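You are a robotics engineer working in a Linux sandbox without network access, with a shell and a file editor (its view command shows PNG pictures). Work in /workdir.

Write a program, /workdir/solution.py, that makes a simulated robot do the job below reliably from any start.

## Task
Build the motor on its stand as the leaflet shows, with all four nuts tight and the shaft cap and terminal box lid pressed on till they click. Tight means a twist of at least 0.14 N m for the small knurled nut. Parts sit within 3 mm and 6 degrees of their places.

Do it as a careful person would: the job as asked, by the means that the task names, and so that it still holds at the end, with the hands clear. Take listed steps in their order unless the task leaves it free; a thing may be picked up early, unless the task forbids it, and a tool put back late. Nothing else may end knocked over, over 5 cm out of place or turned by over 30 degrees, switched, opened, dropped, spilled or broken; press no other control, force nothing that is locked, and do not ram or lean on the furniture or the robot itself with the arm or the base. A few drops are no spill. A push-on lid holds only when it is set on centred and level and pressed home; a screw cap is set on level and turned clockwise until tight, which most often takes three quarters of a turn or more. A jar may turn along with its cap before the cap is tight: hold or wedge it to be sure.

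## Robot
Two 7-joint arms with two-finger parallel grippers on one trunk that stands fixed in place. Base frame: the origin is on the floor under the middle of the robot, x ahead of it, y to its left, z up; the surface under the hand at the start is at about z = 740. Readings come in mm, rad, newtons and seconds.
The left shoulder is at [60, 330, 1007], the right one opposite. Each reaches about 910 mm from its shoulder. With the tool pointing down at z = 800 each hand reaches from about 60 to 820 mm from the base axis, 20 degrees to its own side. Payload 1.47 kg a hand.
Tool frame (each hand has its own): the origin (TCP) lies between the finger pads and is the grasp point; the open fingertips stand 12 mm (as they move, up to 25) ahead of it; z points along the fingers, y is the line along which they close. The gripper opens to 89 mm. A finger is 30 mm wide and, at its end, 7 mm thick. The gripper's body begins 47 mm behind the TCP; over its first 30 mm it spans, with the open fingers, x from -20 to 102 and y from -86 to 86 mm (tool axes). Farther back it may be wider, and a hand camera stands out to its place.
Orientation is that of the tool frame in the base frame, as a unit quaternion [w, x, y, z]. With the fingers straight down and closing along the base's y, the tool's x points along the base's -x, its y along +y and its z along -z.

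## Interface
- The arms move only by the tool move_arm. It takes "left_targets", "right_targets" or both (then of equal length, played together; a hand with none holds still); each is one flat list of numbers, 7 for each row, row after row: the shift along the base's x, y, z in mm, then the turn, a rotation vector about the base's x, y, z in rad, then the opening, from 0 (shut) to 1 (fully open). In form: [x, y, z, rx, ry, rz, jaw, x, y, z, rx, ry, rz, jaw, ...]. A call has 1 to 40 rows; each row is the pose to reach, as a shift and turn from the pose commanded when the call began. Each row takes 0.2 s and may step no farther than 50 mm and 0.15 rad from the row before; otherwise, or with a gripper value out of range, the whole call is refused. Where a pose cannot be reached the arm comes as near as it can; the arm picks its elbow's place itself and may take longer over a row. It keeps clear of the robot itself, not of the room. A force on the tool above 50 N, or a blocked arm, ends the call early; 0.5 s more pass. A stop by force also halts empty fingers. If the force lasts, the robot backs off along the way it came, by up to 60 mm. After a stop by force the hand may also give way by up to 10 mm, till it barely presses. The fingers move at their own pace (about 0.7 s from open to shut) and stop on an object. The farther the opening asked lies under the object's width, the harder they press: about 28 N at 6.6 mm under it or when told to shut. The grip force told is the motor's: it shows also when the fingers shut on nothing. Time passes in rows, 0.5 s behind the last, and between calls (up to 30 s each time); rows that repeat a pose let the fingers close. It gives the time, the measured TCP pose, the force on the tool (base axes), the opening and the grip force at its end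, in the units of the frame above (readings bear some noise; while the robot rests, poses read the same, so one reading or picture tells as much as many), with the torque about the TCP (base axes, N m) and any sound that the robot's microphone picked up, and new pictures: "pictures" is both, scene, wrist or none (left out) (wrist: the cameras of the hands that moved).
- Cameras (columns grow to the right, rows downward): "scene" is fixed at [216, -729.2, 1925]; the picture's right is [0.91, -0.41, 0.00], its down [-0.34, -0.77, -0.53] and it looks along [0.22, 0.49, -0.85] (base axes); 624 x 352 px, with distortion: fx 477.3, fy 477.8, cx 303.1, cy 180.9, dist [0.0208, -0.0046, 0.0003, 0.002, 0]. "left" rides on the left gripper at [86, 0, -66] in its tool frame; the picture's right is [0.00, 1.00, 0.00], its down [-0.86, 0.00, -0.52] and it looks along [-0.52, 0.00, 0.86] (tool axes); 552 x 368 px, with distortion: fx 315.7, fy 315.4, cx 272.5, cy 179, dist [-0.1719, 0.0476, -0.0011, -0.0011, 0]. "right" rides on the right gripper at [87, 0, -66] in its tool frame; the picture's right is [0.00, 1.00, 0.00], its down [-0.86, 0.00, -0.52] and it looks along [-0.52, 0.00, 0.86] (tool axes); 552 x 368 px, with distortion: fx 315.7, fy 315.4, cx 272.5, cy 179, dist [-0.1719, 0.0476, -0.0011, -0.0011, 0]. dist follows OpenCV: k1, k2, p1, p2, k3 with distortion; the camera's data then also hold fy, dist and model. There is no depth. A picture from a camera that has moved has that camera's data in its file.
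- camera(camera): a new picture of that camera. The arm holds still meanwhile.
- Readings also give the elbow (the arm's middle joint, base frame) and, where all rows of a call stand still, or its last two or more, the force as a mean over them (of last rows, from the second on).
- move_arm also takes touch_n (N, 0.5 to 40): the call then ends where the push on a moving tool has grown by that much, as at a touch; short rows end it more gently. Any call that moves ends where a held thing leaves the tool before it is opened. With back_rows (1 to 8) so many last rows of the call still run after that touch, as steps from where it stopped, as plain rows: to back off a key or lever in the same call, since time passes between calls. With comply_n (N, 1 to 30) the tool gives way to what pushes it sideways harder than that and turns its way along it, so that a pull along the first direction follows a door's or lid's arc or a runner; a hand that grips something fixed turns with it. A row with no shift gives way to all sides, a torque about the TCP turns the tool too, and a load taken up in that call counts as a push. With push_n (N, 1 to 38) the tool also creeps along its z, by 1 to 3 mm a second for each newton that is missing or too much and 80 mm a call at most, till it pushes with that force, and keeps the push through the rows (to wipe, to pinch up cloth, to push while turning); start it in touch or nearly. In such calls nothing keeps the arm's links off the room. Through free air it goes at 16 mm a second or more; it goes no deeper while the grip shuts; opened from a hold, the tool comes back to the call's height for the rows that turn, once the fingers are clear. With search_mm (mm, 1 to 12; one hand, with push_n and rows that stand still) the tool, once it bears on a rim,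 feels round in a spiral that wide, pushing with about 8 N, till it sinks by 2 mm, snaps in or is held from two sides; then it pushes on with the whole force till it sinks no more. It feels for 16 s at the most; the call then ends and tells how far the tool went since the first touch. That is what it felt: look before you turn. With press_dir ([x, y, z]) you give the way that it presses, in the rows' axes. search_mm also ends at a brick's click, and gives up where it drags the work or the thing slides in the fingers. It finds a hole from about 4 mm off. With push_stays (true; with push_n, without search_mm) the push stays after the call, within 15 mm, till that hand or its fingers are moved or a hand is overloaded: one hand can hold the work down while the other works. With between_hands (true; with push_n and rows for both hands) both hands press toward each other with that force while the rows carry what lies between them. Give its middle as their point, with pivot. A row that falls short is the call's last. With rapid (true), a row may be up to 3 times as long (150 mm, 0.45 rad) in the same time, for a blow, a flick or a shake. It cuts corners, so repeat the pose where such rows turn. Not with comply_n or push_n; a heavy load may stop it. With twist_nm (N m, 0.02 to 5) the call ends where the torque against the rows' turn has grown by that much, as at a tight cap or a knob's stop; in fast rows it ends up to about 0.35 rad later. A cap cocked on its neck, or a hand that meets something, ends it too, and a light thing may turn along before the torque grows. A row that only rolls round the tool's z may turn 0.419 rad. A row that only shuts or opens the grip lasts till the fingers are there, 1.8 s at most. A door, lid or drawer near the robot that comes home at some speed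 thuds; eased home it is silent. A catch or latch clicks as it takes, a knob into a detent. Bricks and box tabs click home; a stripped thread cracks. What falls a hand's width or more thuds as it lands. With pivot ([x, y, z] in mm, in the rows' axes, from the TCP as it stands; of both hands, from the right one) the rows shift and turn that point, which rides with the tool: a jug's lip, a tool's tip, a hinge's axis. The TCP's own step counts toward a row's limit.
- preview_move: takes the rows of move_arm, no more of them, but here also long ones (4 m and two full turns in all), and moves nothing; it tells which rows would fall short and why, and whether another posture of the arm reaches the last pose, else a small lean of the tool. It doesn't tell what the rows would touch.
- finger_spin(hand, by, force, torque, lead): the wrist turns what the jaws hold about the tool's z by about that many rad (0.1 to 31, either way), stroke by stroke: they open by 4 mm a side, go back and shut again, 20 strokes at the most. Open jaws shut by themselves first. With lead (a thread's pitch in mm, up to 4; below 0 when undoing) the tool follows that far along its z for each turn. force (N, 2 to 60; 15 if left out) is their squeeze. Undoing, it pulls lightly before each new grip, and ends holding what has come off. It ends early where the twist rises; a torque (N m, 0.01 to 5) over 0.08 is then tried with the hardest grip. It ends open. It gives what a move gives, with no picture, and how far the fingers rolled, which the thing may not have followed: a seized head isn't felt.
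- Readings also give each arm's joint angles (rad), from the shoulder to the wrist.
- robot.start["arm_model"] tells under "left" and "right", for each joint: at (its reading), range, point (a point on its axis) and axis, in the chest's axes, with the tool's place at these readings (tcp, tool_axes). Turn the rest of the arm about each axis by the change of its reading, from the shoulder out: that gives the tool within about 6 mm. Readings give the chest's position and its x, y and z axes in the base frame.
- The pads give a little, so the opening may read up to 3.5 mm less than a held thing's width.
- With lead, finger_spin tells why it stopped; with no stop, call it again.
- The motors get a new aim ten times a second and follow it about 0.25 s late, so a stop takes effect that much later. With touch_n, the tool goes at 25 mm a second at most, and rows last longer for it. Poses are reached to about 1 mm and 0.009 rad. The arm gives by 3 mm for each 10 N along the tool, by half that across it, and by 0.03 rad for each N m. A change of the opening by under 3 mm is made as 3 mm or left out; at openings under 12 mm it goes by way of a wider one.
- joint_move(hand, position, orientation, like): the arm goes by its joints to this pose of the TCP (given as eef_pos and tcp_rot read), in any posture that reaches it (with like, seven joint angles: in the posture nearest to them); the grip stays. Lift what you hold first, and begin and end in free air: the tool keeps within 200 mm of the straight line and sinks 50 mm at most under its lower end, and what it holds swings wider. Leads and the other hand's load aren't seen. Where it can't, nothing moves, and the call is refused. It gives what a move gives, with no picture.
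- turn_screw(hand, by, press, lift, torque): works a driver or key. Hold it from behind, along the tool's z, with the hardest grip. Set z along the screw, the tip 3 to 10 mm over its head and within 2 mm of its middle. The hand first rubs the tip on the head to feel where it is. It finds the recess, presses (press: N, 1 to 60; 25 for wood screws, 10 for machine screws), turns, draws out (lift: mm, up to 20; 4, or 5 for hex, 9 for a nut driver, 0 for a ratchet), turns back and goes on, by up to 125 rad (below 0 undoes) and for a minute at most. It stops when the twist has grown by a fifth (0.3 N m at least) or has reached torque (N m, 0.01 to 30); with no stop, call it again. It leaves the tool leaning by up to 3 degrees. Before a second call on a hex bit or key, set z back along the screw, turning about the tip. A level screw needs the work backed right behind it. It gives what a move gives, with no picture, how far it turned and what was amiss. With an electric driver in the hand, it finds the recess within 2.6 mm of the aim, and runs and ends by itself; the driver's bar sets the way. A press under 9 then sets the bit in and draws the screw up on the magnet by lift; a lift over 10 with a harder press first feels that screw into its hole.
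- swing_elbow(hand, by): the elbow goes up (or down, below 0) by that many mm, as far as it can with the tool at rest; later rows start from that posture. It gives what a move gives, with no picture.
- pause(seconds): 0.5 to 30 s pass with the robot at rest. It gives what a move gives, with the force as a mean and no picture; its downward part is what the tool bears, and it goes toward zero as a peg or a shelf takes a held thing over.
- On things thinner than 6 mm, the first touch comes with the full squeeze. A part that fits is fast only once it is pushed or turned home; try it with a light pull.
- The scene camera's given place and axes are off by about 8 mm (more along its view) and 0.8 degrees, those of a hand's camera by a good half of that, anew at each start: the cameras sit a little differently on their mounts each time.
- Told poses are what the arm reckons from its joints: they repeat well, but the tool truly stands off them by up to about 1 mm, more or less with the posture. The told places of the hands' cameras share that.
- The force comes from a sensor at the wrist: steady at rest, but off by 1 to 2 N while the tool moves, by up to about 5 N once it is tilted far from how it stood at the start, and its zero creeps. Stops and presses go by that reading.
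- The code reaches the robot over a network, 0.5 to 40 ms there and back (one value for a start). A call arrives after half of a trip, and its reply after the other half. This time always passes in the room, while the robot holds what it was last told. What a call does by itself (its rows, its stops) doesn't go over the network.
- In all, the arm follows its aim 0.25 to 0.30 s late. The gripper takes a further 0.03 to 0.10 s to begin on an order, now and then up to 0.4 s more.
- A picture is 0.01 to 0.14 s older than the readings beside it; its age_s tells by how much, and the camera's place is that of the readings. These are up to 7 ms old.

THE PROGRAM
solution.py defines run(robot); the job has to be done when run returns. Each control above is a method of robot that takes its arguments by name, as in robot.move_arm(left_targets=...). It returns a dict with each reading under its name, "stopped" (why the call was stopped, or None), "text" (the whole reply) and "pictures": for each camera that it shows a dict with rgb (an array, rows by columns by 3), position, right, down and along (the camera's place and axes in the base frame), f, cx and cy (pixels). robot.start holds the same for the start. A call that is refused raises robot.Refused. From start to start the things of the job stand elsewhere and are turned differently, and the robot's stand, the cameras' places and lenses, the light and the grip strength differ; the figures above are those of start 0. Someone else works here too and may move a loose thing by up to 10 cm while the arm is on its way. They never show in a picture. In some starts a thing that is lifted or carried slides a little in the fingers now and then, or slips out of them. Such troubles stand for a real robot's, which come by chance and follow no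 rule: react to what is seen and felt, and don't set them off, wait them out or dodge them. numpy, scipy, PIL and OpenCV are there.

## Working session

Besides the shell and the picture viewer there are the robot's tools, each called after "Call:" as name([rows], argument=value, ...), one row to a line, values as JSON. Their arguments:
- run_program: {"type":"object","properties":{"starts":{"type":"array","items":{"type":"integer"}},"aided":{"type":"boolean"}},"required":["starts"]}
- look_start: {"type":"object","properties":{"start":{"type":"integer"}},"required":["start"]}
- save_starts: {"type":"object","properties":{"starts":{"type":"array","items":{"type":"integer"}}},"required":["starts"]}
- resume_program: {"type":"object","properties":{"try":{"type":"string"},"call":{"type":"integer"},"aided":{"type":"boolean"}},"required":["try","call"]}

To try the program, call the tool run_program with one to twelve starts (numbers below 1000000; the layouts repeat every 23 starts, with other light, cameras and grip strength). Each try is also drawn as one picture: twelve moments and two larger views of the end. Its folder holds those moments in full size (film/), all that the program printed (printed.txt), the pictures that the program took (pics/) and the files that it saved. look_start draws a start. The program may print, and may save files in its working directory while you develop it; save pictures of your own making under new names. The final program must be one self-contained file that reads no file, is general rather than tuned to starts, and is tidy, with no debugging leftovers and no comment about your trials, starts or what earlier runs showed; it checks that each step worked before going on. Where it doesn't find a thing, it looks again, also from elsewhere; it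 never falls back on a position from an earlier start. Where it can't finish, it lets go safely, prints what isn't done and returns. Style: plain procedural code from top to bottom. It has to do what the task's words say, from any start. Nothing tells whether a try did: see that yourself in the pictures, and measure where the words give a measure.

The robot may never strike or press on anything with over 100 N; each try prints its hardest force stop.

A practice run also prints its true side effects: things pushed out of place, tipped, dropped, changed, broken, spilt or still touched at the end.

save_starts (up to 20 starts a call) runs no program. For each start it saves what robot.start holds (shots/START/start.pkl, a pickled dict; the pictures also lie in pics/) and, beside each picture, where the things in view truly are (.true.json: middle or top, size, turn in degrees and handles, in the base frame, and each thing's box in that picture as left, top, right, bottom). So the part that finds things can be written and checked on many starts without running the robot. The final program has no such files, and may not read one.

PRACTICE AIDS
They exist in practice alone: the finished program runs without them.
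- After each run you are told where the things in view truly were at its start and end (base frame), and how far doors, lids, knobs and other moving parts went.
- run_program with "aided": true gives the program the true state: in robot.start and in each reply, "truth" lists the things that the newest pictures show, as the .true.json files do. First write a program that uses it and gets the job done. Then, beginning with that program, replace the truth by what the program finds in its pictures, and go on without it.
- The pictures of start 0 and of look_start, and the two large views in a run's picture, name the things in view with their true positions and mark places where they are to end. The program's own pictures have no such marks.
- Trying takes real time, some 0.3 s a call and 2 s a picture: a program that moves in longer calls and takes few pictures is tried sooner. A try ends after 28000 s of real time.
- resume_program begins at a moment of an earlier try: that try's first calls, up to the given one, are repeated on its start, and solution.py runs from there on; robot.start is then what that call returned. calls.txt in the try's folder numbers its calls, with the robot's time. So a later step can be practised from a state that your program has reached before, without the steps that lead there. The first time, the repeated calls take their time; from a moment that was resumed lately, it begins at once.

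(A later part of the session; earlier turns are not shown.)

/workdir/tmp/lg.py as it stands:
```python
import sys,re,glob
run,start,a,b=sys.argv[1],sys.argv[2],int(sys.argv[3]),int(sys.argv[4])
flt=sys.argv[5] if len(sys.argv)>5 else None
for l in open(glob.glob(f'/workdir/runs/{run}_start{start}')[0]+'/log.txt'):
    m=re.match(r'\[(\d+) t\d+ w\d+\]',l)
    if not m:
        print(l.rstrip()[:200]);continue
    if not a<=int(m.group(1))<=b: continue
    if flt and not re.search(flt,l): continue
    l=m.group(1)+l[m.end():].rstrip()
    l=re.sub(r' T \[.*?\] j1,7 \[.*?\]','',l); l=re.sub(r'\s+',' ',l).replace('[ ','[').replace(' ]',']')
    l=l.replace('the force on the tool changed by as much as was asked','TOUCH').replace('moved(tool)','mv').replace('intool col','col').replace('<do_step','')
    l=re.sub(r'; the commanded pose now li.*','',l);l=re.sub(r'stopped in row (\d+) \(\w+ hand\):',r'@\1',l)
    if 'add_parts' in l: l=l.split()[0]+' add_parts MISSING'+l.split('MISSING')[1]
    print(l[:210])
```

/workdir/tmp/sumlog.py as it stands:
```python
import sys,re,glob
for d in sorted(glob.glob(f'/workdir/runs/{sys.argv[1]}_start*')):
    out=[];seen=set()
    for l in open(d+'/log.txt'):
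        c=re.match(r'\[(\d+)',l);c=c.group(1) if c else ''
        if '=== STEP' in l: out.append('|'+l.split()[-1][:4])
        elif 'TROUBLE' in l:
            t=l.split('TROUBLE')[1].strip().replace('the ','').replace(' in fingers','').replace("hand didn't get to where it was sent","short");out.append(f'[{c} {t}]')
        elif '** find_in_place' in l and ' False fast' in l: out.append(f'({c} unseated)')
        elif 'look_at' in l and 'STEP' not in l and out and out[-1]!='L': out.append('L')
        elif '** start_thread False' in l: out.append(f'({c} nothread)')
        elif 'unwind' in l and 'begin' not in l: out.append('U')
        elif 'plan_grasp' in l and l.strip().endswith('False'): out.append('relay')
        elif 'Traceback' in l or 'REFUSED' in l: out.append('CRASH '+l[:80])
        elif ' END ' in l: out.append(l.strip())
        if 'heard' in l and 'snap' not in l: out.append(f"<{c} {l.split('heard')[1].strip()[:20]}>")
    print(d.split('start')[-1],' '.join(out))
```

Call:
run_program(starts=[401,402,403,404,405,406,407,408,409,410,411,412], aided=true)

```text
start 401: the program ran to its end; ended at 1211 s after 579 calls; force stops 0; side effects: none; picture: runs/038_start401/film.png
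truly, at the start (base frame, mm): motor flange stand middle [479.0, -13.0, 798.0], turned -91.0 degrees; preload washer middle [311.0, 98.0, 759.0], turned -81.0 degrees; ball bearing middle [341.0, 280.0, 744.0], turned -140.0 degrees; fan motor stator middle [468.0, 342.0, 762.0], turned -82.0 degrees; cage rotor middle [521.0, 184.0, 822.0], turned -110.0 degrees; brass spacer middle [318.0, 186.0, 744.0], turned -53.0 degrees; ball bearing middle [378.0, 203.0, 744.0], turned -46.0 degrees; rear end shield middle [331.0, -19.0, 757.0], turned -28.0 degrees; shaft seal middle [414.0, -262.0, 744.0], turned 68.0 degrees; cooling fan middle [587.0, -203.0, 752.0], turned -108.0 degrees; run capacitor middle [661.0, 280.0, 771.0], turned -110.0 degrees; small knurled nut middle [619.0, 39.0, 750.0], turned 8.0 degrees; small knurled nut middle [442.0, -316.0, 750.0], turned -29.0 degrees; small knurled nut middle [547.0, -317.0, 750.0], turned 54.0 degrees; small knurled nut middle [372.0, -198.0, 750.0], turned -138.0 degrees; shaft cap middle [559.0, -420.0, 747.0], turned -39.0 degrees
truly, at the end (base frame, mm): motor flange stand middle [479.0, -13.0, 798.0], turned -91.0 degrees; fan motor stator middle [479.0, -12.0, 814.0], turned 179.0 degrees; brass spacer middle [405.0, -52.0, 748.0], turned 103.0 degrees; rear end shield middle [480.0, -11.0, 841.0], turned -1.0 degrees; cooling fan middle [479.0, -11.0, 882.0], turned -68.0 degrees; run capacitor middle [480.0, 58.0, 819.0], turned 1.0 degrees; small knurled nut middle [511.0, -44.0, 858.0], turned 75.0 degrees; small knurled nut middle [447.0, -43.0, 858.0], turned 92.0 degrees; small knurled nut middle [511.0, 20.0, 858.0], turned -161.0 degrees; small knurled nut middle [447.0, 21.0, 858.0], turned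 29.0 degrees; shaft cap middle [479.0, -11.0, 902.0], turned 6.0 degrees; terminal box lid middle [478.0, -89.0, 818.0], turned 179.0 degrees; short stepped mandrel middle [460.0, 520.0, 793.0], turned -90.0 degrees; rotor holder middle [521.0, 185.0, 765.0], turned -110.0 degrees

start 402: the program ran to its end; ended at 670 s after 276 calls; force stops 0; side effects: none; picture: runs/038_start402/film.png
truly, at the start (base frame, mm): motor flange stand middle [466.0, 128.0, 798.0], turned -100.0 degrees; preload washer middle [397.0, 312.0, 759.0], turned -72.0 degrees; ball bearing middle [379.0, 401.0, 744.0], turned -5.0 degrees; fan motor stator middle [501.0, 507.0, 762.0], turned 168.0 degrees; cage rotor middle [527.0, 338.0, 822.0], turned -107.0 degrees; brass spacer middle [407.0, 485.0, 744.0], turned 25.0 degrees; ball bearing middle [630.0, 289.0, 744.0], turned 132.0 degrees; rear end shield middle [637.0, 158.0, 757.0], turned 125.0 degrees; shaft seal middle [640.0, -13.0, 744.0], turned 14.0 degrees; cooling fan middle [702.0, -225.0, 752.0], turned 71.0 degrees; run capacitor middle [656.0, 461.0, 771.0], turned -65.0 degrees; small knurled nut middle [399.0, -124.0, 750.0], turned 160.0 degrees; small knurled nut middle [330.0, 50.0, 750.0], turned -93.0 degrees; small knurled nut middle [395.0, -221.0, 750.0], turned -165.0 degrees; small knurled nut middle [355.0, 91.0, 750.0], turned -171.0 degrees; shaft cap middle [497.0, -112.0, 747.0], turned -152.0 degrees
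truly, at the end (base frame, mm): motor flange stand middle [466.0, 128.0, 798.0], turned -100.0 degrees; fan motor stator middle [467.0, 129.0, 814.0], turned 170.0 degrees; cage rotor middle [740.0, 212.0, 762.0], turned 12.0 degrees; brass spacer middle [407.0, 485.0, 744.0], turned 25.0 degrees; ball bearing middle [584.0, 147.0, 754.0], turned 77.0 degrees; rear end shield middle [637.0, 158.0, 757.0], turned 125.0 degrees; shaft seal middle [640.0, -13.0, 744.0], turned 14.0 degrees; cooling fan middle [702.0, -225.0, 752.0], turned 71.0 degrees; run capacitor middle [656.0, 461.0, 771.0], turned -65.0 degrees; small knurled nut middle [399.0, -124.0, 750.0], turned 160.0 degrees; small knurled nut middle [330.0, 50.0, 750.0], turned -93.0 degrees; small knurled nut middle [395.0, -221.0, 750.0], turned -165.0 degrees; small knurled nut middle [355.0, 91.0, 750.0], turned -171.0 degrees; shaft cap middle [497.0, -112.0, 747.0], turned -152.0 degrees; terminal box lid middle [484.0, -265.0, 748.0], turned -77.0 degrees; rotor holder middle [527.0, 338.0, 765.0], turned -107.0 degrees
FAILED STEP rotor the rotor wasn't found
Not done: rotor, spacer, bearing, shield, nut, nut, nut, nut, seal, fan, cap, lid, capacitor (the rotor wasn't found).

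start 403: the program ran to its end; ended at 1113 s after 536 calls; force stops 0; side effects: none; picture: runs/038_start403/film.png
truly, at the start (base frame, mm): motor flange stand middle [700.0, 110.0, 798.0], turned 0.0 degrees; preload washer middle [481.0, 203.0, 759.0], turned -66.0 degrees; ball bearing middle [719.0, 329.0, 744.0], turned -2.0 degrees; fan motor stator middle [633.0, 252.0, 762.0], turned 104.0 degrees; cage rotor middle [791.0, 413.0, 822.0], turned -69.0 degrees; brass spacer middle [489.0, 134.0, 744.0], turned 113.0 degrees; ball bearing middle [527.0, 427.0, 744.0], turned 66.0 degrees; rear end shield middle [576.0, -209.0, 757.0], turned -86.0 degrees; shaft seal middle [644.0, -100.0, 744.0], turned 44.0 degrees; cooling fan middle [768.0, -74.0, 752.0], turned -177.0 degrees; run capacitor middle [741.0, 243.0, 771.0], turned 100.0 degrees; small knurled nut middle [561.0, -40.0, 750.0], turned 108.0 degrees; small knurled nut middle [571.0, 15.0, 750.0], turned 16.0 degrees; small knurled nut middle [496.0, 7.0, 750.0], turned 87.0 degrees; small knurled nut middle [724.0, 5.0, 750.0], turned 6.0 degrees; shaft cap middle [641.0, -48.0, 747.0], turned -34.0 degrees
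truly, at the end (base frame, mm): motor flange stand middle [679.0, 129.0, 798.0], turned 3.0 degrees; fan motor stator middle [678.0, 129.0, 814.0], turned 93.0 degrees; ball bearing middle [682.0, 222.0, 744.0], turned 39.0 degrees; rear end shield middle [678.0, 129.0, 841.0], turned -86.0 degrees; cooling fan middle [678.0, 129.0, 882.0], turned -157.0 degrees; run capacitor middle [609.0, 125.0, 819.0], turned -106.0 degrees; small knurled nut middle [711.0, 99.0, 858.0], turned -115.0 degrees; small knurled nut middle [647.0, 95.0, 858.0], turned -159.0 degrees; small knurled nut middle [643.0, 159.0, 858.0], turned -73.0 degrees; small knurled nut middle [707.0, 163.0, 858.0], turned -163.0 degrees; shaft cap middle [678.0, 129.0, 902.0], turned -15.0 degrees; terminal box lid middle [755.0, 134.0, 818.0], turned 93.0 degrees; washer rest middle [481.0, 203.0, 749.0], turned -66.0 degrees; short stepped mandrel middle [610.0, 670.0, 793.0], turned -90.0 degrees

start 404: the program ran to its end; ended at 1179 s after 500 calls; force stops 0; side effects: none; picture: runs/038_start404/film.png
truly, at the start (base frame, mm): motor flange stand middle [555.0, -3.0, 798.0], turned -97.0 degrees; preload washer middle [471.0, 194.0, 759.0], turned -69.0 degrees; ball bearing middle [548.0, 145.0, 744.0], turned -58.0 degrees; fan motor stator middle [446.0, 432.0, 762.0], turned 22.0 degrees; cage rotor middle [632.0, 210.0, 822.0], turned -81.0 degrees; brass spacer middle [418.0, -93.0, 744.0], turned -4.0 degrees; ball bearing middle [333.0, 183.0, 744.0], turned -148.0 degrees; rear end shield middle [479.0, -179.0, 757.0], turned 5.0 degrees; shaft seal middle [342.0, -245.0, 744.0], turned 158.0 degrees; cooling fan middle [613.0, -329.0, 752.0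], turned -46.0 degrees; run capacitor middle [381.0, 71.0, 771.0], turned 137.0 degrees; small knurled nut middle [704.0, -121.0, 750.0], turned -38.0 degrees; small knurled nut middle [521.0, -456.0, 750.0], turned 2.0 degrees; small knurled nut middle [459.0, -380.0, 750.0], turned 107.0 degrees; small knurled nut middle [500.0, -255.0, 750.0], turned 101.0 degrees; shaft cap middle [698.0, -244.0, 747.0], turned -62.0 degrees
truly, at the end (base frame, mm): motor flange stand middle [555.0, -3.0, 798.0], turned -97.0 degrees; fan motor stator middle [556.0, -1.0, 814.0], turned -97.0 degrees; cage rotor middle [657.0, 99.0, 762.0], turned 42.0 degrees; brass spacer middle [418.0, -93.0, 744.0], turned -4.0 degrees; ball bearing middle [333.0, 183.0, 744.0], turned -148.0 degrees; rear end shield middle [479.0, -179.0, 757.0], turned 5.0 degrees; shaft seal middle [342.0, -245.0, 744.0], turned 158.0 degrees; cooling fan middle [613.0, -329.0, 752.0], turned -46.0 degrees; run capacitor middle [381.0, 71.0, 771.0], turned 137.0 degrees; small knurled nut middle [704.0, -121.0, 750.0], turned -38.0 degrees; small knurled nut middle [521.0, -456.0, 750.0], turned 2.0 degrees; small knurled nut middle [459.0, -380.0, 750.0], turned 107.0 degrees; small knurled nut middle [500.0, -255.0, 750.0], turned 101.0 degrees; shaft cap middle [698.0, -244.0, 747.0], turned -62.0 degrees; terminal box lid middle [695.0, -35.0, 748.0], turned -114.0 degrees; short stepped mandrel middle [510.0, 570.0, 793.0], turned -90.0 degrees
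FAILED STEP rotor dev limit wasn't found wasn't found
Not done: rotor, spacer, bearing, shield, nut, nut, nut, nut, seal, fan, cap, lid, capacitor (dev limit wasn't found wasn't found).

start 405: the program ran to its end; ended at 1161 s after 534 calls; force stops 0; side effects: none; picture: runs/038_start405/film.png
truly, at the start (base frame, mm): motor flange stand middle [516.0, -54.0, 798.0], turned -101.0 degrees; preload washer middle [345.0, 71.0, 759.0], turned -79.0 degrees; ball bearing middle [349.0, 185.0, 744.0], turned 88.0 degrees; fan motor stator middle [357.0, 355.0, 762.0], turned 177.0 degrees; cage rotor middle [520.0, 215.0, 822.0], turned -118.0 degrees; brass spacer middle [434.0, 343.0, 744.0], turned -109.0 degrees; ball bearing middle [384.0, -64.0, 744.0], turned 35.0 degrees; rear end shield middle [471.0, -257.0, 757.0], turned -154.0 degrees; shaft seal middle [524.0, -367.0, 744.0], turned 47.0 degrees; cooling fan middle [382.0, -412.0, 752.0], turned 45.0 degrees; run capacitor middle [650.0, -140.0, 771.0], turned 153.0 degrees; small knurled nut middle [314.0, -40.0, 750.0], turned -26.0 degrees; small knurled nut middle [604.0, -211.0, 750.0], turned 79.0 degrees; small knurled nut middle [298.0, -202.0, 750.0], turned -13.0 degrees; small knurled nut middle [545.0, -456.0, 750.0], turned -25.0 degrees; shaft cap middle [281.0, -123.0, 747.0], turned 109.0 degrees
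truly, at the end (base frame, mm): motor flange stand middle [516.0, -54.0, 798.0], turned -101.0 degrees; preload washer middle [459.0, -28.0, 753.0], turned -96.0 degrees; fan motor stator middle [517.0, -51.0, 814.0], turned 78.0 degrees; rear end shield middle [516.0, -51.0, 841.0], turned -101.0 degrees; cooling fan middle [516.0, -51.0, 881.0], turned 95.0 degrees; run capacitor middle [529.0, 16.0, 819.0], turned 157.0 degrees; small knurled nut middle [542.0, -89.0, 858.0], turned 71.0 degrees; small knurled nut middle [479.0, -77.0, 858.0], turned 93.0 degrees; terminal box lid middle [501.0, -128.0, 818.0], turned -101.0 degrees; short stepped mandrel middle [460.0, 520.0, 793.0], turned -90.0 degrees; rotor holder middle [520.0, 215.0, 765.0], turned -118.0 degrees

start 406: the program ran to its end; ended at 1748 s after 690 calls; force stops 0; side effects: none; picture: runs/038_start406/film.png
truly, at the start (base frame, mm): motor flange stand middle [587.0, 52.0, 798.0], turned -100.0 degrees; preload washer middle [447.0, 189.0, 759.0], turned -116.0 degrees; ball bearing middle [724.0, 209.0, 744.0], turned 157.0 degrees; fan motor stator middle [563.0, 266.0, 762.0], turned 11.0 degrees; cage rotor middle [731.0, 329.0, 822.0], turned -106.0 degrees; brass spacer middle [464.0, 292.0, 744.0], turned -129.0 degrees; ball bearing middle [447.0, 56.0, 744.0], turned -4.0 degrees; rear end shield middle [655.0, -157.0, 757.0], turned -95.0 degrees; shaft seal middle [469.0, -68.0, 744.0], turned 164.0 degrees; cooling fan middle [627.0, -277.0, 752.0], turned -17.0 degrees; run capacitor middle [575.0, 392.0, 771.0], turned 156.0 degrees; small knurled nut middle [508.0, -161.0, 750.0], turned -14.0 degrees; small knurled nut middle [773.0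, -87.0, 750.0], turned 52.0 degrees; small knurled nut middle [535.0, -323.0, 750.0], turned 169.0 degrees; small knurled nut middle [463.0, -174.0, 750.0], turned 98.0 degrees; shaft cap middle [755.0, -181.0, 747.0], turned -17.0 degrees
truly, at the end (base frame, mm): motor flange stand middle [587.0, 52.0, 798.0], turned -100.0 degrees; preload washer middle [500.0, 87.0, 741.0], turned -91.0 degrees; ball bearing middle [588.0, 54.0, 792.0], turned 147.0 degrees; fan motor stator middle [588.0, 54.0, 814.0], turned 80.0 degrees; cage rotor middle [734.0, -103.0, 761.0], turned 96.0 degrees; brass spacer middle [464.0, 292.0, 744.0], turned -129.0 degrees; ball bearing middle [498.0, 51.0, 744.0], turned -15.0 degrees; rear end shield middle [655.0, -157.0, 757.0], turned -95.0 degrees; shaft seal middle [469.0, -68.0, 744.0], turned 164.0 degrees; cooling fan middle [627.0, -277.0, 752.0], turned -17.0 degrees; run capacitor middle [575.0, 392.0, 771.0], turned 156.0 degrees; small knurled nut middle [508.0, -161.0, 750.0], turned -14.0 degrees; small knurled nut middle [787.0, -126.0, 750.0], turned -14.0 degrees; small knurled nut middle [535.0, -323.0, 750.0], turned 169.0 degrees; small knurled nut middle [463.0, -174.0, 750.0], turned 98.0 degrees; shaft cap middle [755.0, -181.0, 747.0], turned -17.0 degrees
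FAILED STEP washer dev limit wasn't found wasn't found
FAILED STEP rotor dev limit wasn't found wasn't found
Not done: rotor, spacer, bearing, shield, nut, nut, nut, nut, seal, fan, cap, lid, capacitor (dev limit wasn't found wasn't found).

start 407: the program ran to its end; ended at 1787 s after 846 calls; force stops 0; side effects: none; picture: runs/038_start407/film.png
truly, at the start (base frame, mm): motor flange stand middle [607.0, 41.0, 798.0], turned 29.0 degrees; preload washer middle [516.0, 239.0, 759.0], turned -82.0 degrees; ball bearing middle [427.0, 43.0, 744.0], turned -178.0 degrees; fan motor stator middle [619.0, 223.0, 762.0], turned 102.0 degrees; cage rotor middle [786.0, 322.0, 822.0], turned -73.0 degrees; brass spacer middle [414.0, 166.0, 744.0], turned -16.0 degrees; ball bearing middle [598.0, 313.0, 744.0], turned -177.0 degrees; rear end shield middle [819.0, -257.0, 757.0], turned -90.0 degrees; shaft seal middle [399.0, -176.0, 744.0], turned 34.0 degrees; cooling fan middle [641.0, -145.0, 752.0], turned 40.0 degrees; run capacitor middle [412.0, 119.0, 771.0], turned 153.0 degrees; small knurled nut middle [478.0, -192.0, 750.0], turned -130.0 degrees; small knurled nut middle [550.0, -297.0, 750.0], turned 152.0 degrees; small knurled nut middle [492.0, -344.0, 750.0], turned 152.0 degrees; small knurled nut middle [500.0, -102.0, 750.0], turned -2.0 degrees; shaft cap middle [640.0, -299.0, 747.0], turned 9.0 degrees
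truly, at the end (base frame, mm): motor flange stand middle [607.0, 41.0, 798.0], turned 29.0 degrees; preload washer middle [537.0, 93.0, 741.0], turned 44.0 degrees; fan motor stator middle [605.0, 40.0, 814.0], turned 30.0 degrees; rear end shield middle [604.0, 41.0, 841.0], turned -61.0 degrees; cooling fan middle [604.0, 41.0, 881.0], turned 65.0 degrees; run capacitor middle [545.0, 6.0, 819.0], turned -19.0 degrees; small knurled nut middle [593.0, -3.0, 858.0], turned 11.0 degrees; small knurled nut middle [649.0, 28.0, 858.0], turned -40.0 degrees; small knurled nut middle [561.0, 53.0, 858.0], turned -19.0 degrees; small knurled nut middle [617.0, 84.0, 858.0], turned 141.0 degrees; shaft cap middle [605.0, 41.0, 900.0], turned 19.0 degrees; terminal box lid middle [673.0, 79.0, 818.0], turned 119.0 degrees; short stepped mandrel middle [560.0, 620.0, 793.0], turned -90.0 degrees; washer rest middle [516.0, 239.0, 749.0], turned -82.0 degrees
FAILED STEP washer dev limit wasn't found wasn't found

start 408: the program ran to its end; ended at 4159 s after 1645 calls; force stops 0; side effects: none; picture: runs/038_start408/film.png
truly, at the start (base frame, mm): motor flange stand middle [631.0, -29.0, 798.0], turned -91.0 degrees; preload washer middle [447.0, 146.0, 759.0], turned -65.0 degrees; ball bearing middle [513.0, -105.0, 744.0], turned -1.0 degrees; fan motor stator middle [613.0, 156.0, 762.0], turned -40.0 degrees; cage rotor middle [649.0, 288.0, 822.0], turned -117.0 degrees; brass spacer middle [464.0, 233.0, 744.0], turned -163.0 degrees; ball bearing middle [812.0, 185.0, 744.0], turned 39.0 degrees; rear end shield middle [837.0, -332.0, 757.0], turned 93.0 degrees; shaft seal middle [727.0, -260.0, 744.0], turned -15.0 degrees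; cooling fan middle [553.0, -301.0, 752.0], turned 20.0 degrees; run capacitor middle [612.0, -193.0, 771.0], turned 120.0 degrees; small knurled nut middle [423.0, -365.0, 750.0], turned 93.0 degrees; small knurled nut middle [516.0, 55.0, 750.0], turned -30.0 degrees; small knurled nut middle [429.0, -51.0, 750.0], turned -59.0 degrees; small knurled nut middle [731.0, -332.0, 750.0], turned 46.0 degrees; shaft cap middle [540.0, -207.0, 747.0], turned -92.0 degrees
truly, at the end (base frame, mm): 
FAILED STEP cap the cap wasn't found
FAILED STEP capacitor dev limit wasn't found wasn't found

start 409: the program ran to its end; ended at 2132 s after 1274 calls; force stops 0; side effects: none; picture: runs/038_start409/film.png
truly, at the start (base frame, mm): motor flange stand middle [590.0, 59.0, 798.0], turned 166.0 degrees; preload washer middle [375.0, 279.0, 759.0], turned -92.0 degrees; ball bearing middle [666.0, 191.0, 744.0], turned 19.0 degrees; fan motor stator middle [401.0, 48.0, 762.0], turned 166.0 degrees; cage rotor middle [528.0, 426.0, 822.0], turned -67.0 degrees; brass spacer middle [508.0, 340.0, 744.0], turned -59.0 degrees; ball bearing middle [592.0, 255.0, 744.0], turned -170.0 degrees; rear end shield middle [507.0, -103.0, 757.0], turned 128.0 degrees; shaft seal middle [407.0, -87.0, 744.0], turned 55.0 degrees; cooling fan middle [542.0, -234.0, 752.0], turned -71.0 degrees; run capacitor middle [500.0, 269.0, 771.0], turned 48.0 degrees; small knurled nut middle [379.0, -163.0, 750.0], turned 161.0 degrees; small knurled nut middle [613.0, -139.0, 750.0], turned -107.0 degrees; small knurled nut middle [502.0, -321.0, 750.0], turned 137.0 degrees; small knurled nut middle [445.0, -247.0, 750.0], turned -86.0 degrees; shaft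 cap middle [461.0, -319.0, 747.0], turned 98.0 degrees
truly, at the end (base frame, mm): motor flange stand middle [590.0, 59.0, 798.0], turned 166.0 degrees; fan motor stator middle [593.0, 59.0, 814.0], turned 166.0 degrees; rear end shield middle [592.0, 59.0, 841.0], turned 166.0 degrees; cooling fan middle [592.0, 59.0, 882.0], turned -38.0 degrees; run capacitor middle [659.0, 42.0, 819.0], turned 83.0 degrees; small knurled nut middle [631.0, 82.0, 858.0], turned -159.0 degrees; small knurled nut middle [615.0, 20.0, 858.0], turned -54.0 degrees; shaft cap middle [592.0, 59.0, 902.0], turned 127.0 degrees; terminal box lid middle [391.0, 104.0, 748.0], turned -90.0 degrees; rotor holder middle [529.0, 426.0, 765.0], turned -68.0 degrees; washer rest middle [375.0, 279.0, 749.0], turned -92.0 degrees; red pole coil middle [525.0, -624.0, 752.0], turned 0.0 degrees; short stepped mandrel middle [510.0, 670.0, 793.0], turned -90.0 degrees; red pole coil middle [613.0, -624.0, 752.0], turned -10.0 degrees; green pole coil middle [525.0, -712.0, 752.0], turned 170.0 degrees
FAILED STEP lid dev limit wasn't found wasn't found

start 410: the program ran to its end; ended at 778 s after 396 calls; force stops 11, the hardest at 52 N; side effects: fm rotor is still touched; picture: runs/038_start410/film.png
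truly, at the start (base frame, mm): motor flange stand middle [633.0, -11.0, 798.0], turned -89.0 degrees; preload washer middle [508.0, 143.0, 759.0], turned -108.0 degrees; ball bearing middle [544.0, 357.0, 744.0], turned 16.0 degrees; fan motor stator middle [549.0, 263.0, 762.0], turned 127.0 degrees; cage rotor middle [674.0, 255.0, 822.0], turned -101.0 degrees; brass spacer middle [604.0, 363.0, 744.0], turned 94.0 degrees; ball bearing middle [427.0, 97.0, 744.0], turned 12.0 degrees; rear end shield middle [570.0, -197.0, 757.0], turned 105.0 degrees; shaft seal middle [524.0, -305.0, 744.0], turned -113.0 degrees; cooling fan middle [649.0, -336.0, 752.0], turned 31.0 degrees; run capacitor middle [766.0, -28.0, 771.0], turned 155.0 degrees; small knurled nut middle [528.0, -105.0, 750.0], turned -127.0 degrees; small knurled nut middle [482.0, -128.0, 750.0], turned -139.0 degrees; small knurled nut middle [524.0, 54.0, 750.0], turned -51.0 degrees; small knurled nut middle [487.0, 5.0, 750.0], turned 163.0 degrees; shaft cap middle [475.0, -300.0, 747.0], turned -122.0 degrees
truly, at the end (base frame, mm): motor flange stand middle [633.0, -11.0, 798.0], turned -89.0 degrees; preload washer middle [565.0, 6.0, 751.0], turned -156.0 degrees; ball bearing middle [544.0, 357.0, 744.0], turned 16.0 degrees; fan motor stator middle [634.0, -9.0, 814.0], turned -179.0 degrees; cage rotor middle [408.0, -416.0, 994.0], turned 160.0 degrees; brass spacer middle [604.0, 363.0, 744.0], turned 94.0 degrees; ball bearing middle [633.0, -9.0, 792.0], turned -15.0 degrees; rear end shield middle [570.0, -197.0, 757.0], turned 105.0 degrees; shaft seal middle [535.0, -329.0, 744.0], turned -75.0 degrees; cooling fan middle [649.0, -336.0, 752.0], turned 31.0 degrees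; run capacitor middle [767.0, -28.0, 771.0], turned 156.0 degrees; small knurled nut middle [528.0, -105.0, 750.0], turned -127.0 degrees; small knurled nut middle [482.0, -128.0, 750.0], turned -139.0 degrees; small knurled nut middle [524.0, 54.0, 750.0], turned -51.0 degrees; small knurled nut middle [487.0, 5.0, 750.0], turned 164.0 degrees; shaft cap middle [475.0, -300.0, 747.0], turned -122.0 degrees
FAILED STEP rotor the right hand didn't get to where it was sent
Not done: rotor, spacer, bearing, shield, nut, nut, nut, nut, seal, fan, cap, lid, capacitor (the right hand didn't get to where it was sent).

start 411: the program ran to its end; ended at 1640 s after 708 calls; force stops 0; side effects: none; picture: runs/038_start411/film.png
truly, at the start (base frame, mm): motor flange stand middle [479.0, -8.0, 798.0], turned 37.0 degrees; preload washer middle [386.0, 184.0, 759.0], turned -85.0 degrees; ball bearing middle [443.0, 352.0, 744.0], turned 147.0 degrees; fan motor stator middle [506.0, 183.0, 762.0], turned 44.0 degrees; cage rotor middle [528.0, 315.0, 822.0], turned -84.0 degrees; brass spacer middle [720.0, 108.0, 744.0], turned -38.0 degrees; ball bearing middle [352.0, 344.0, 744.0], turned 39.0 degrees; rear end shield middle [436.0, -200.0, 757.0], turned 145.0 degrees; shaft seal middle [451.0, -432.0, 744.0], turned 6.0 degrees; cooling fan middle [480.0, -351.0, 752.0], turned 69.0 degrees; run capacitor middle [672.0, 203.0, 771.0], turned -177.0 degrees; small knurled nut middle [325.0, -242.0, 750.0], turned -20.0 degrees; small knurled nut middle [336.0, -180.0, 750.0], turned 123.0 degrees; small knurled nut middle [628.0, -298.0, 750.0], turned 44.0 degrees; small knurled nut middle [702.0, -252.0, 750.0], turned -28.0 degrees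; shaft cap middle [600.0, -407.0, 747.0], turned -85.0 degrees
truly, at the end (base frame, mm): motor flange stand middle [479.0, -8.0, 798.0], turned 37.0 degrees; fan motor stator middle [478.0, -10.0, 814.0], turned 37.0 degrees; rear end shield middle [478.0, -10.0, 841.0], turned 128.0 degrees; cooling fan middle [478.0, -10.0, 882.0], turned 120.0 degrees; run capacitor middle [423.0, -51.0, 819.0], turned -43.0 degrees; small knurled nut middle [472.0, -54.0, 858.0], turned -112.0 degrees; small knurled nut middle [484.0, 36.0, 858.0], turned -120.0 degrees; small knurled nut middle [433.0, -3.0, 858.0], turned -152.0 degrees; shaft cap middle [478.0, -10.0, 902.0], turned -18.0 degrees; short stepped mandrel middle [510.0, 570.0, 793.0], turned -90.0 degrees; rotor holder middle [528.0, 315.0, 765.0], turned -84.0 degrees; washer rest middle [386.0, 184.0, 749.0], turned -85.0 degrees

start 412: the program ran to its end; ended at 899 s after 382 calls; force stops 0; side effects: none; picture: runs/038_start412/film.png
truly, at the start (base frame, mm): motor flange stand middle [504.0, 80.0, 798.0], turned -180.0 degrees; preload washer middle [361.0, 277.0, 759.0], turned -91.0 degrees; ball bearing middle [339.0, 468.0, 744.0], turned 155.0 degrees; fan motor stator middle [587.0, 239.0, 762.0], turned -82.0 degrees; cage rotor middle [501.0, 424.0, 822.0], turned -118.0 degrees; brass spacer middle [474.0, 306.0, 744.0], turned -33.0 degrees; ball bearing middle [439.0, 193.0, 744.0], turned -64.0 degrees; rear end shield middle [400.0, -93.0, 757.0], turned -89.0 degrees; shaft seal middle [508.0, -245.0, 744.0], turned -162.0 degrees; cooling fan middle [692.0, -224.0, 752.0], turned -74.0 degrees; run capacitor middle [678.0, -2.0, 771.0], turned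 -142.0 degrees; small knurled nut middle [571.0, -58.0, 750.0], turned 71.0 degrees; small knurled nut middle [330.0, 56.0, 750.0], turned 119.0 degrees; small knurled nut middle [565.0, -330.0, 750.0], turned 5.0 degrees; small knurled nut middle [646.0, -128.0, 750.0], turned -156.0 degrees; shaft cap middle [422.0, -206.0, 747.0], turned 35.0 degrees
truly, at the end (base frame, mm): motor flange stand middle [504.0, 80.0, 798.0], turned -180.0 degrees; ball bearing middle [339.0, 468.0, 744.0], turned 155.0 degrees; fan motor stator middle [506.0, 80.0, 814.0], turned 90.0 degrees; cage rotor middle [489.0, 192.0, 762.0], turned 160.0 degrees; brass spacer middle [474.0, 306.0, 744.0], turned -33.0 degrees; ball bearing middle [504.0, 153.0, 752.0], turned -25.0 degrees; rear end shield middle [400.0, -93.0, 757.0], turned -89.0 degrees; shaft seal middle [508.0, -245.0, 744.0], turned -162.0 degrees; cooling fan middle [692.0, -224.0, 752.0], turned -74.0 degrees; run capacitor middle [678.0, -2.0, 771.0], turned -142.0 degrees; small knurled nut middle [571.0, -58.0, 750.0], turned 71.0 degrees; small knurled nut middle [330.0, 56.0, 750.0], turned 119.0 degrees; small knurled nut middle [565.0, -330.0, 750.0], turned 5.0 degrees; small knurled nut middle [646.0, -128.0, 750.0], turned -156.0 degrees; shaft cap middle [422.0, -206.0, 747.0], turned 35.0 degrees; terminal box lid middle [575.0, -152.0, 748.0], turned -17.0 degrees
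FAILED STEP rotor dev limit wasn't found wasn't found
Not done: rotor, spacer, bearing, shield, nut, nut, nut, nut, seal, fan, cap, lid, capacitor (dev limit wasn't found wasn't found).
```

```bash
cd /workdir; python3 tmp/sumlog.py 038 | sed 's/ slipped out of fingers/ slip/g; s/fingers didn.t get hold of/nohold/g' | cut -c1-1500
```

```text
401 |wash [44 drop washer h133 s67] [45 washer slip] [69 washer slip] [94 washer slip] |bear |stat |roto |spac <167 : thud> [167 drop spacer h177 s1] [168 spacer slip] |bear [182 drop bearing h73 s121] [183 bearing slip] [199 bearing slip] U |shie [235 drop shield h97 s115] [236 shield slip] |nut |nut |nut [344 drop nut h123 s92] [345 nut slip] |nut |seal [430 drop seal h34 s200] [431 seal slip] |fan [461 drop fan h142 s120] [462 fan slip] |cap |lid <519 : thud | stopped in > [519 drop lid h127 s110] [520 lid slip] |capa [552 drop capacitor h70 s179] [553 capacitor slip] [579 t1211 w2139] END 16 rss 329
402 |wash |bear [67 drop bearing h126 s93] [68 bearing slip] relay [95 nohold bearing] relay [110 nohold bearing] |stat <144 : thud> [144 drop stator h99 s257] [145 stator slip] |roto [180 drop rotor h72 s147] [181 rotor slip] U [232 rotor wasn't found] [273 rotor wasn't found] [276 t670 w1078] END 3 rss 335
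403 |wash [64 drop washer h65 s132] [65 washer slip] |bear |stat |roto [141 rotor slip] |spac |bear <185 : thud> [185 drop bearing h177 s1] [186 bearing slip] |shie relay |nut relay |nut |nut |nut [361 drop nut h59 s115] [362 nut slip] |seal relay |fan relay [445 drop fan h34 s215] [446 fan slip] |cap |lid [497 drop lid h34 s184] [498 lid slip] |capa [536 t1113 w2107] END 16 rss 346
404 |wash [43 drop washer h66 s99] [44 washer slip] U [76 nohold washer] [88 washer slip] [115 washer slip] U [150 nohold washer] [171 nohold washer] |bear [197 drop bearing h67 s142] [198 bearing slip] [213 bearing slip] U |stat [257 drop stator h38 s269] [258 stator slip] |roto [290 drop rotor h71 s170] [291 rotor slip] U [324 nohold rotor] [346 nohold rotor] U [372 nohold rotor] U [402 nohold rotor] [429 nohold rotor] U [457 nohold rotor] U [497 nohold rotor] [500 t1179 w1513] END 3 rss 334
405 |wash <45 : thud> [45 drop washer h133 s1] [46 washer slip] |bear |stat |roto |spac [113 drop spacer h52 s130] [114 spacer slip] |bear [147 drop bearing h101 s133] [148 bearing slip] |shie [181 drop shield h41 s183] [182 shield slip] relay |nut [234 drop nut h95 s123] [235 nut slip] |nut [286 drop nut h119 s79] [287 nut slip] |nut |nut [373 drop nut h34 s295] [374 nut slip] |seal |fan |cap [453 drop cap h145 s95] [454 cap slip] |lid [493 drop lid h90 s120] [494 lid slip] |capa [534 t1161 w2017] END 16 rss 329
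406 |wash [47 drop washer h132 s71] [48 washer slip] [72 washer slip] U [98 washer slip] U [133 nohold washer] [151 nohold washer] U [179 nohold washer] [191 washer slip] [215 washer slip] U [247 nohold washer] U [267 nohold washer] [289 nohold washer] U [314 nohold washer] [326 washer slip] [354 nohold washer] |bear [365 drop bearing h132 s71] [366 bearing slip] U [398 nohold bearing] U [418 nohold bearing] |stat [450 drop stator h38 s195] [451 stator slip] |roto [480 drop rotor h109 s48] [481 rotor slip] U U [547 nohold rotor] [565 nohold rotor] [587 nohold rotor] [612 nohold rotor] [638 nohold rotor] [662 nohold rotor] [687 nohold rotor] [690 t1748 w2087] END 3 rss 332
407 |wash [43 drop washer h55 s135] [44 washer slip] [64 washer slip] [86 washer slip] [113 nohold washer] [126 washer slip] [155 nohold washer] [171 nohold washer] [194 nohold washer] [218 nohold washer] U [243 nohold washer] [267 nohold washer] [291 nohold washer] [317 nohold washer] [338 nohold washer] |bear |stat [370 stator slip] [385 drop stator h116 s116] [386 stator slip] |roto |spac [432 drop spacer h98 s92] [433 spacer slip] |bear <467 : thud> [467 drop bearing h126 s70] [468 bearing slip] |shie relay [505 nohold shield] relay |nut |nut |nut |nut |seal [685 drop seal h41 s197] [686 seal slip] |fan [716 drop fan h87 s118] [717 fan slip] |cap <749 : thud> [749 drop cap h148 s71] [750 cap slip] |lid <786 : thud> [786 drop lid h147 s69] [787 lid slip] |capa [821 drop capacitor h35 s162] [822 capacitor slip] [846 t1787 w2647] END 16 rss 326
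408 |wash |bear [62 drop bearing h131 s1] [63 bearing slip] |stat [77 drop stator h79 s122] [78 stator slip] |roto [113 drop rotor h70 s202] [114 rotor slip] U [141 nohold rotor] |spac [216 drop spacer h138 s74] [217 spacer slip] |bear relay U [254 drop bearing h34 s196] [255 bearing slip] |shie relay |nut relay |nut [367 drop nut h122 s80] [368 nut slip] |nut |nut |seal [489 drop seal h35 s145] [490 seal slip] |fan [519 drop fan h35 s231] [520 fan slip] |cap <550 : thud> [550 drop cap h143 s92] [551 cap slip] [572 nohold cap] [591 nohold cap] U [617 nohold cap] relay [635 nohold cap] relay U [655 nohold cap] relay relay relay relay relay relay U relay relay [697 cap wasn't found] relay relay relay U relay relay relay relay relay [739 cap wasn't found] |lid relay [752 drop lid h35 s174] [753 lid slip] |capa [790 drop capacitor h143 s84] [791 capacitor slip] U U relay relay relay [945 nohold capacitor] U relay [1057 nohold capacitor] relay relay relay [1178 nohold capacitor] U U relay [1292 nohold capacitor] relay relay U relay [1413 nohold capacitor] U U relay [1528 nohold capacitor] U relay U [1642 nohold capacitor] [1645 t4159 w5737] END 16 rss 330
409 |wash |bear [62 drop bearing h77 s94] [63 bearing slip] |stat |roto [123 drop rotor h71 s195] [124 rotor slip] [152 nohold rotor] |spac |bear |shie [224 drop shield h98 s115] [225 shield slip] |nut [257 drop nut h46 s126] [258 nut slip] |nut <309 : thud> [309 drop nut h112 s84] [310 nut slip] relay relay [336 nohold nut] relay relay U U |nut <414 : thud> [414 drop nut h164 s29] [415 nut slip] relay relay |nut |seal [527 drop seal h142 s73] [528 seal slip] |fan [562 drop fan h62 s123] [563 fan slip] |cap |lid <608 : thud> [608 drop lid h144 s80] [609 lid slip] [701 lid doesn't go in] [787 lid doesn't go in] [878 lid doesn't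 go in] [970 lid doesn't go in] [1060 lid doesn't go in] [1152 lid doesn't go in] [1233 lid doesn't go in] |capa [1251 drop capacitor h73 s110] [1252 capacitor slip] [1274 t2132 w3568] END 16 rss 329
410 |wash [46 drop washer h133 s1] [47 washer slip] |bear [63 drop bearing h41 s95] [64 bearing slip] [87 nohold bearing] |stat |roto [140 drop rotor h92 s97] [141 rotor slip] U [170 nohold rotor] [188 nohold rotor] U [211 nohold rotor] [233 nohold rotor] U [260 nohold rotor] [343 rotor doesn't go in] [371 rotor can't be put down] [371 rotor can't be put down] [372 right short] [372 right short] [373 right short] [373 right short] [374 right short] [374 right short] [375 right short] [375 right short] [376 right short] [376 right short] [377 right short] [377 right short] [378 right short] [378 right short] [379 right short] [379 right short] [380 right short] [380 right short] [381 right short] [381 right short] [382 right short] [382 right short] [383 right short] [383 right short] [384 right short] [384 right short] [385 right short] [385 right short] [386 right short] [386 right short] [387 right short] [387 right short] [388 right short] [388 right short] [389 right short] [389 right short] [390 right short] [390 right short] [391 right short] [391 right short] [392 right short] [392 right short] [393 right short] [393 right short] [394 right short] [394 right short] [395 right short] [395 right short] [396 t778 w1166] END 3 rss 326
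411 |wash [43 drop washer h97 s114] [44 washer slip] [67 washer slip] [89 washer slip] [111 washer slip] |bear [153 drop bearing h70 s246] [154 bearing slip] |stat U |roto [208 drop rotor h70 s212] [209 rotor slip] |spac <279 : thud> [279 drop spacer h177 s49] [280 spacer slip] U relay |bear [327 drop bearing h134 s73] [328 bearing slip] U |shie |nut |nut [411 drop nut h131 s68] [412 nut slip] relay relay relay U |nut |nut |seal |fan |cap [600 drop cap h33 s342] [601 cap slip] |lid |capa [658 drop capacitor h68 s133] [659 capacitor slip] [676 capacitor slip] [708 t1640 w3028] END 16 rss 328
412 |wash [45 drop washer h134 s71] [46 washer slip] [75 nohold washer] [87 washer slip] [117 nohold washer] |bear <147 : thud> [147 drop bearing h131 s1] [148 bearing slip] |stat [162 drop stator h98 s117] [163 stator slip] |roto [193 drop rotor h70 s124] [194 rotor slip] [221 nohold rotor] [237 nohold rotor] [258 nohold rotor] [280 nohold rotor] U [330 nohold rotor] [352 nohold rotor] [379 nohold rotor] [382 t899 w1251] END 3 rss 323
```

```bash
cd /workdir; for a in "401 165 172" "403 184 190" "405 44 50" "410 45 51" "412 146 152" "408 61 67"; do echo "== $a"; python3 tmp/lg.py 038 $a 'find_in_place|INJECT|heard' | grep -v "follow_stand" | cut -c1-200; done; sed -n 60,186p src/40_vision.py
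```

```text
== 401 165 172
167 L travel<line_up 9 p [478.7 -10.8 943.6] tip 178.7 yaw 89/-0 gap 24.1 0N F [-0.1 0.4 -0.1] heard: thud
167 INJECT TROUBLE drop spacer h177 s1
170 fit find_in_place<follow_up spacer q 0.25 n 55 mv [-0.1 0. -0.] z 97.0 lean 0.0 yaw -90.9 at [478.7 -12.2] TRUE-est [-80.7 -33.8] z -3 tilt 90 yaw 62.0
170 fit find_in_place<follow_up spacer q 0.38 n 59 mv [0. -0.1 0.4] z 124.5 lean 0.4 yaw -90.9 at [478.9 -12.2] TRUE-est [-80.9 -33.8] z -3 tilt 90 yaw 62.0
170 ** find_in_place spacer 97.0 True fast False
== 403 184 190
185 L travel<line_up 7 p [678.2 128.8 945.1] tip 181.0 yaw 123/-0 gap 37.6 0N F [0.3 -0.1 0.2] heard: thud
185 INJECT TROUBLE drop bearing h177 s1
188 fit find_in_place<follow_up bearing q 0.35 n 149 mv [0. 0. -0.] z 105.0 lean 0.0 yaw 3.4 at [677.2 129.] TRUE-est [0.8 1.] z 50 tilt 0 yaw 3.0
188 fit find_in_place<follow_up bearing q 0.38 n 150 mv [-0. -0. -0.4] z 110.9 lean 0.2 yaw 3.4 at [677.2 129.] TRUE-est [0.8 1.] z 50 tilt 0 yaw 3.0
188 ** find_in_place bearing 105.0 True fast False
== 405 44 50
45 L travel<line_up 8 p [516.5 -50.9 895.] tip 130.8 yaw -11/0 gap 36.5 0N F [-0.1 0.3 -0.5] heard: thud
45 INJECT TROUBLE drop washer h133 s1
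50 fit find_in_place<follow_up washer q 0.11 n 68 mv [0. -0. 0.] z 48.0 lean 0.0 yaw -101.2 at [515.1 -51.4] TRUE-est [-56.1 22.4] z 12 tilt 0 yaw -96.0
50 fit find_in_place<follow_up washer q 0.24 n 80 mv [0. -0. 0.2] z 56.1 lean 0.6 yaw -101.2 at [521.1 -52.9] TRUE-est [-62.1 23.9] z 12 tilt 0 yaw -96.0
50 ** find_in_place washer 48.0 True fast False
== 410 45 51
46 INJECT TROUBLE drop washer h133 s1
51 fit find_in_place<follow_up washer q 0.15 n 63 mv [-0.1 0. -0.] z 48.0 lean 0.0 yaw -89.5 at [632.8 -9.4] TRUE-est [-66.8 15.4] z -3 tilt 46 yaw -157.0
51 fit find_in_place<follow_up washer q 0.24 n 78 mv [-0. -0. -0.1] z 56.4 lean 0.7 yaw -89.5 at [638.8 -9.4] TRUE-est [-72.8 15.4] z -3 tilt 46 yaw -157.0
51 ** find_in_place washer 48.0 True fast False
== 412 146 152
147 L travel<line_up 8 p [507.8 79.8 900.1] tip 136.0 yaw 270/-0 gap 37.6 0N F [-0.3 0.3 0.] heard: thud
147 INJECT TROUBLE drop bearing h131 s1
152 fit find_in_place<follow_up bearing q 0.26 n 166 mv [-0. -0.4 -0.] z 50.0 lean 0.0 yaw 179.9 at [506.1 81.5] TRUE-est [-7.1 68.5] z -5 tilt 49 yaw -27.0
152 fit find_in_place<follow_up bearing q 0.52 n 162 mv [-0. 0. -0.2] z 58.5 lean 0.8 yaw 179.9 at [506.5 87.5] TRUE-est [-7.5 62.5] z -5 tilt 49 yaw -27.0
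152 ** find_in_place bearing 50.0 True fast False
== 408 61 67
62 INJECT TROUBLE drop bearing h131 s1
67 fit find_in_place<follow_up bearing q 0.38 n 165 mv [1. -0. 0.2] z 49.8 lean 0.0 yaw -91.1 at [630.2 -27.4] TRUE-est [-131.2 -16.6] z 0 tilt 180 yaw 179.0
67 fit find_in_place<follow_up bearing q 0.43 n 156 mv [0. -0. 0.2] z 56.7 lean 2.4 yaw -91.1 at [626.7 -27.4] TRUE-est [-127.5 -16.6] z 0 tilt 180 yaw 179.0
67 ** find_in_place bearing 50.0 True fast False

def edges_in(view, model, pose, others=()):
    """The model's edge points that the view shows, with their pixels and picture normals."""
    eye = camera_of(view)[0]
    points, tangents = outline(model, (eye - pose[0]) @ pose[1])
    points, tangents = points_at(pose, points), tangents @ pose[1].T
    pixels = project(view, points)
    shown = in_picture(view, pixels) & ~hidden(model, pose, points, eye)
    for other, other_pose in others:
        shown &= ~hidden(other, other_pose, points, eye)
    if "tool" in view:
        shown &= ~hidden(finger_model(view["gap"], 1.2), view["tool"], points, eye)
    along = unit(project(view, points[shown] + 0.1 * tangents[shown]) - pixels[shown])
    return points[shown], pixels[shown], along[:, ::-1] * (1, -1)


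def slopes_of(view, blur):
    return np.gradient(cv2.GaussianBlur(view["image"], (0, 0), blur), axis=(1, 0))


def edge_scores(view, slopes, model, pose, tries, others=(), most=300):
    """How well a model meets the view's edges at each of a stack of poses near pose."""
    points, _, normals = edges_in(view, model, pose, others)
    if len(points) < 12:
        return np.zeros(len(tries[0]))
    every, scores = len(points) // most + 1, []
    points, normals = points_at(invert(pose), points[::every]), normals[::every]
    for some in zip(*(np.array_split(stack, len(stack) // 500 + 1) for stack in tries)):
        pixels = project(view, points_at(some, points))
        change = np.linalg.norm(sum(sample(slopes[k], pixels) * normals[:, k, None] for k in (0, 1)), axis=2)
        scores.append((change / (change + 4)).mean(1))
    return np.concatenate(scores)


def search(view, model, pose, moves, frame=np.eye(3), pivot=0.0, others=(), blur=1.0):
    """Tries shifts and turns of a model; gives the pose that meets most edges."""
    places, axes = varied(pose, moves, pivot, frame)
    scores = edge_scores(view, slopes_of(view, blur), model, pose, (places, axes), others)
    return (places[scores.argmax()], axes[scores.argmax()]) if scores.any() else pose


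def edge_profiles(view, pixels, normals, reach):
    """Colour change along each normal, in half pixels from -reach to reach."""
    steps = np.arange(-reach - 0.5, reach + 0.51, 0.5)
    line = pixels[:, None] + normals[:, None] * steps[:, None]
    side = 0.8 * (normals[:, ::-1] * (1, -1))[:, None]
    colours = (sample(view["image"], line + side) + sample(view["image"], line - side)) / 2
    return steps[1:-1], np.linalg.norm(colours[:, 2:] - colours[:, :-2], axis=2)


def match_edges(view, points, pixels, normals, reach):
    """For each edge point: how far off the picture's edge lies, its weight, and pixels per mm."""
    steps, change = edge_profiles(view, pixels, normals, reach + 0.5)
    peak = (change[:, 1:-1] >= change[:, :-2]) & (change[:, 1:-1] > change[:, 2:])
    merit = np.sqrt(change[:, 1:-1]) * peak * np.exp(-(steps[1:-1] / reach) ** 2)
    best, row = merit.argmax(1) + 1, np.arange(len(points))
    a, b, c = change[row, best - 1], change[row, best], change[row, best + 1]
    off = steps[best] + np.clip(0.25 * (a - c) / np.minimum(a - 2 * b + c, -1e-6), -0.25, 0.25)
    weight = np.clip((b - 2.5) / 10, 0, 1) * (merit.max(1) > 0)
    slope = np.stack([((project(view, points + 0.1 * e) - pixels) * normals).sum(1) * 10 for e in np.eye(3)], 1)
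    return off, weight, slope


def robust_step(jacobian, off, weight, reach, drift):
    """Least squares with outliers weighted down; each unknown has a prior of 1 about -drift."""
    step = np.zeros(jacobian.shape[1])
    for _ in range(8):
        w = weight / (1 + ((off - jacobian @ step) / (reach / 4)) ** 2)
        step = np.linalg.solve(jacobian.T @ (jacobian * w[:, None]) + 2 * np.eye(len(step)),
                               jacobian.T @ (w * off) - 2 * drift)
    return step


def fit(views, model, pose, spread, others=(), frame=np.eye(3), pivot=0.0, reaches=(4, 3, 2, 2, 1.5)):
    """Moves a model onto the edges in the views. spread: how far it may be off, in mm along and
    degrees about the axes of frame. Gives the pose and the share of its edges that were found."""
    spread = np.r_[spread[:3], np.radians(spread[3:])]
    drift, share = np.zeros(6), 0.0
    for reach in reaches:
        centre = pose[0] + pivot * pose[1][:, 2]
        rows = []
        for view in views:
            points, pixels, normals = edges_in(view, model, pose, others)
            if len(points):
                off, weight, slope = match_edges(view, points, pixels, normals, reach)
                rows.append(np.c_[slope @ frame, np.cross(points - centre, slope) @ frame, off, weight])
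        if sum(map(len, rows)) < 12:
            return pose, 0.0
        rows = np.vstack(rows)
        step = robust_step(rows[:, :6] * spread, rows[:, 6], rows[:, 7], reach, drift)
        drift += step
        share = np.mean(rows[:, 7] * (abs(rows[:, 6] - rows[:, :6] @ (step * spread)) < 0.8))
        R = turn(frame @ (step * spread)[3:])
        pose = centre + R @ (pose[0] - centre) + frame @ (step * spread)[:3], R @ pose[1]
    return pose, share


def calibrate(name, views, stand, stand_spread):
    """Fits how a hand's camera sits on its mount, and the stand's pose with it."""
    hand = hands[name]
    spread = np.r_[5, 5, 5, np.radians([0.6, 0.6, 0.6]), stand_spread, stand_spread, 0.05, np.radians(stand_spread / 2)]
    drift = np.r_[hand["mount"][0], turn_vector(hand["mount"][1]), 0, 0, 0, 0] / spread
    for reach in (20, 12, 6, 4, 3, 3, 2, 2, 1.5):
        rows = []
        for view in views:
            eye, axes = camera_of(view)
            points, pixels, normals = edges_in(view, MODEL["stand"], stand)
            if len(points) < 12:
                continue
            off, weight, slope = match_edges(view, points, pixels, normals, min(reach, 4))
            if reach > 4:
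                steps, few = np.linspace(-reach, reach, 13), np.linspace(-reach, reach, 3)
                moves = grid(steps, steps, 0.6 * few, [0], [0], few / 7)
                seen = compose(search(view, MODEL["stand"], stand, moves, axes, 55, blur=reach / 8), invert(stand))
                off = ((project(view, points_at(seen, points)) - pixels) * normals).sum(1)
                weight = np.ones(len(off))
            rows.append(np.c_[-slope @ view["told"][1], -np.cross(points - eye, slope) @ axes, slope,
                              np.cross(points - stand[0], slope)[:, 2], off, weight])
        rows = np.vstack(rows)
        step = robust_step(rows[:, :10] * spread, rows[:, 10], rows[:, 11], reach, drift)
        drift += step
        step *= spread
        hand["mount"] = hand["mount"][0] + step[:3], hand["mount"][1] @ turn(step[3:6])
        stand = stand[0] + step[6:9], turn([0, 0, step[9]]) @ stand[1]
    return stand, np.mean(rows[:, 11] * (abs(rows[:, 10]) < 0.8))
```

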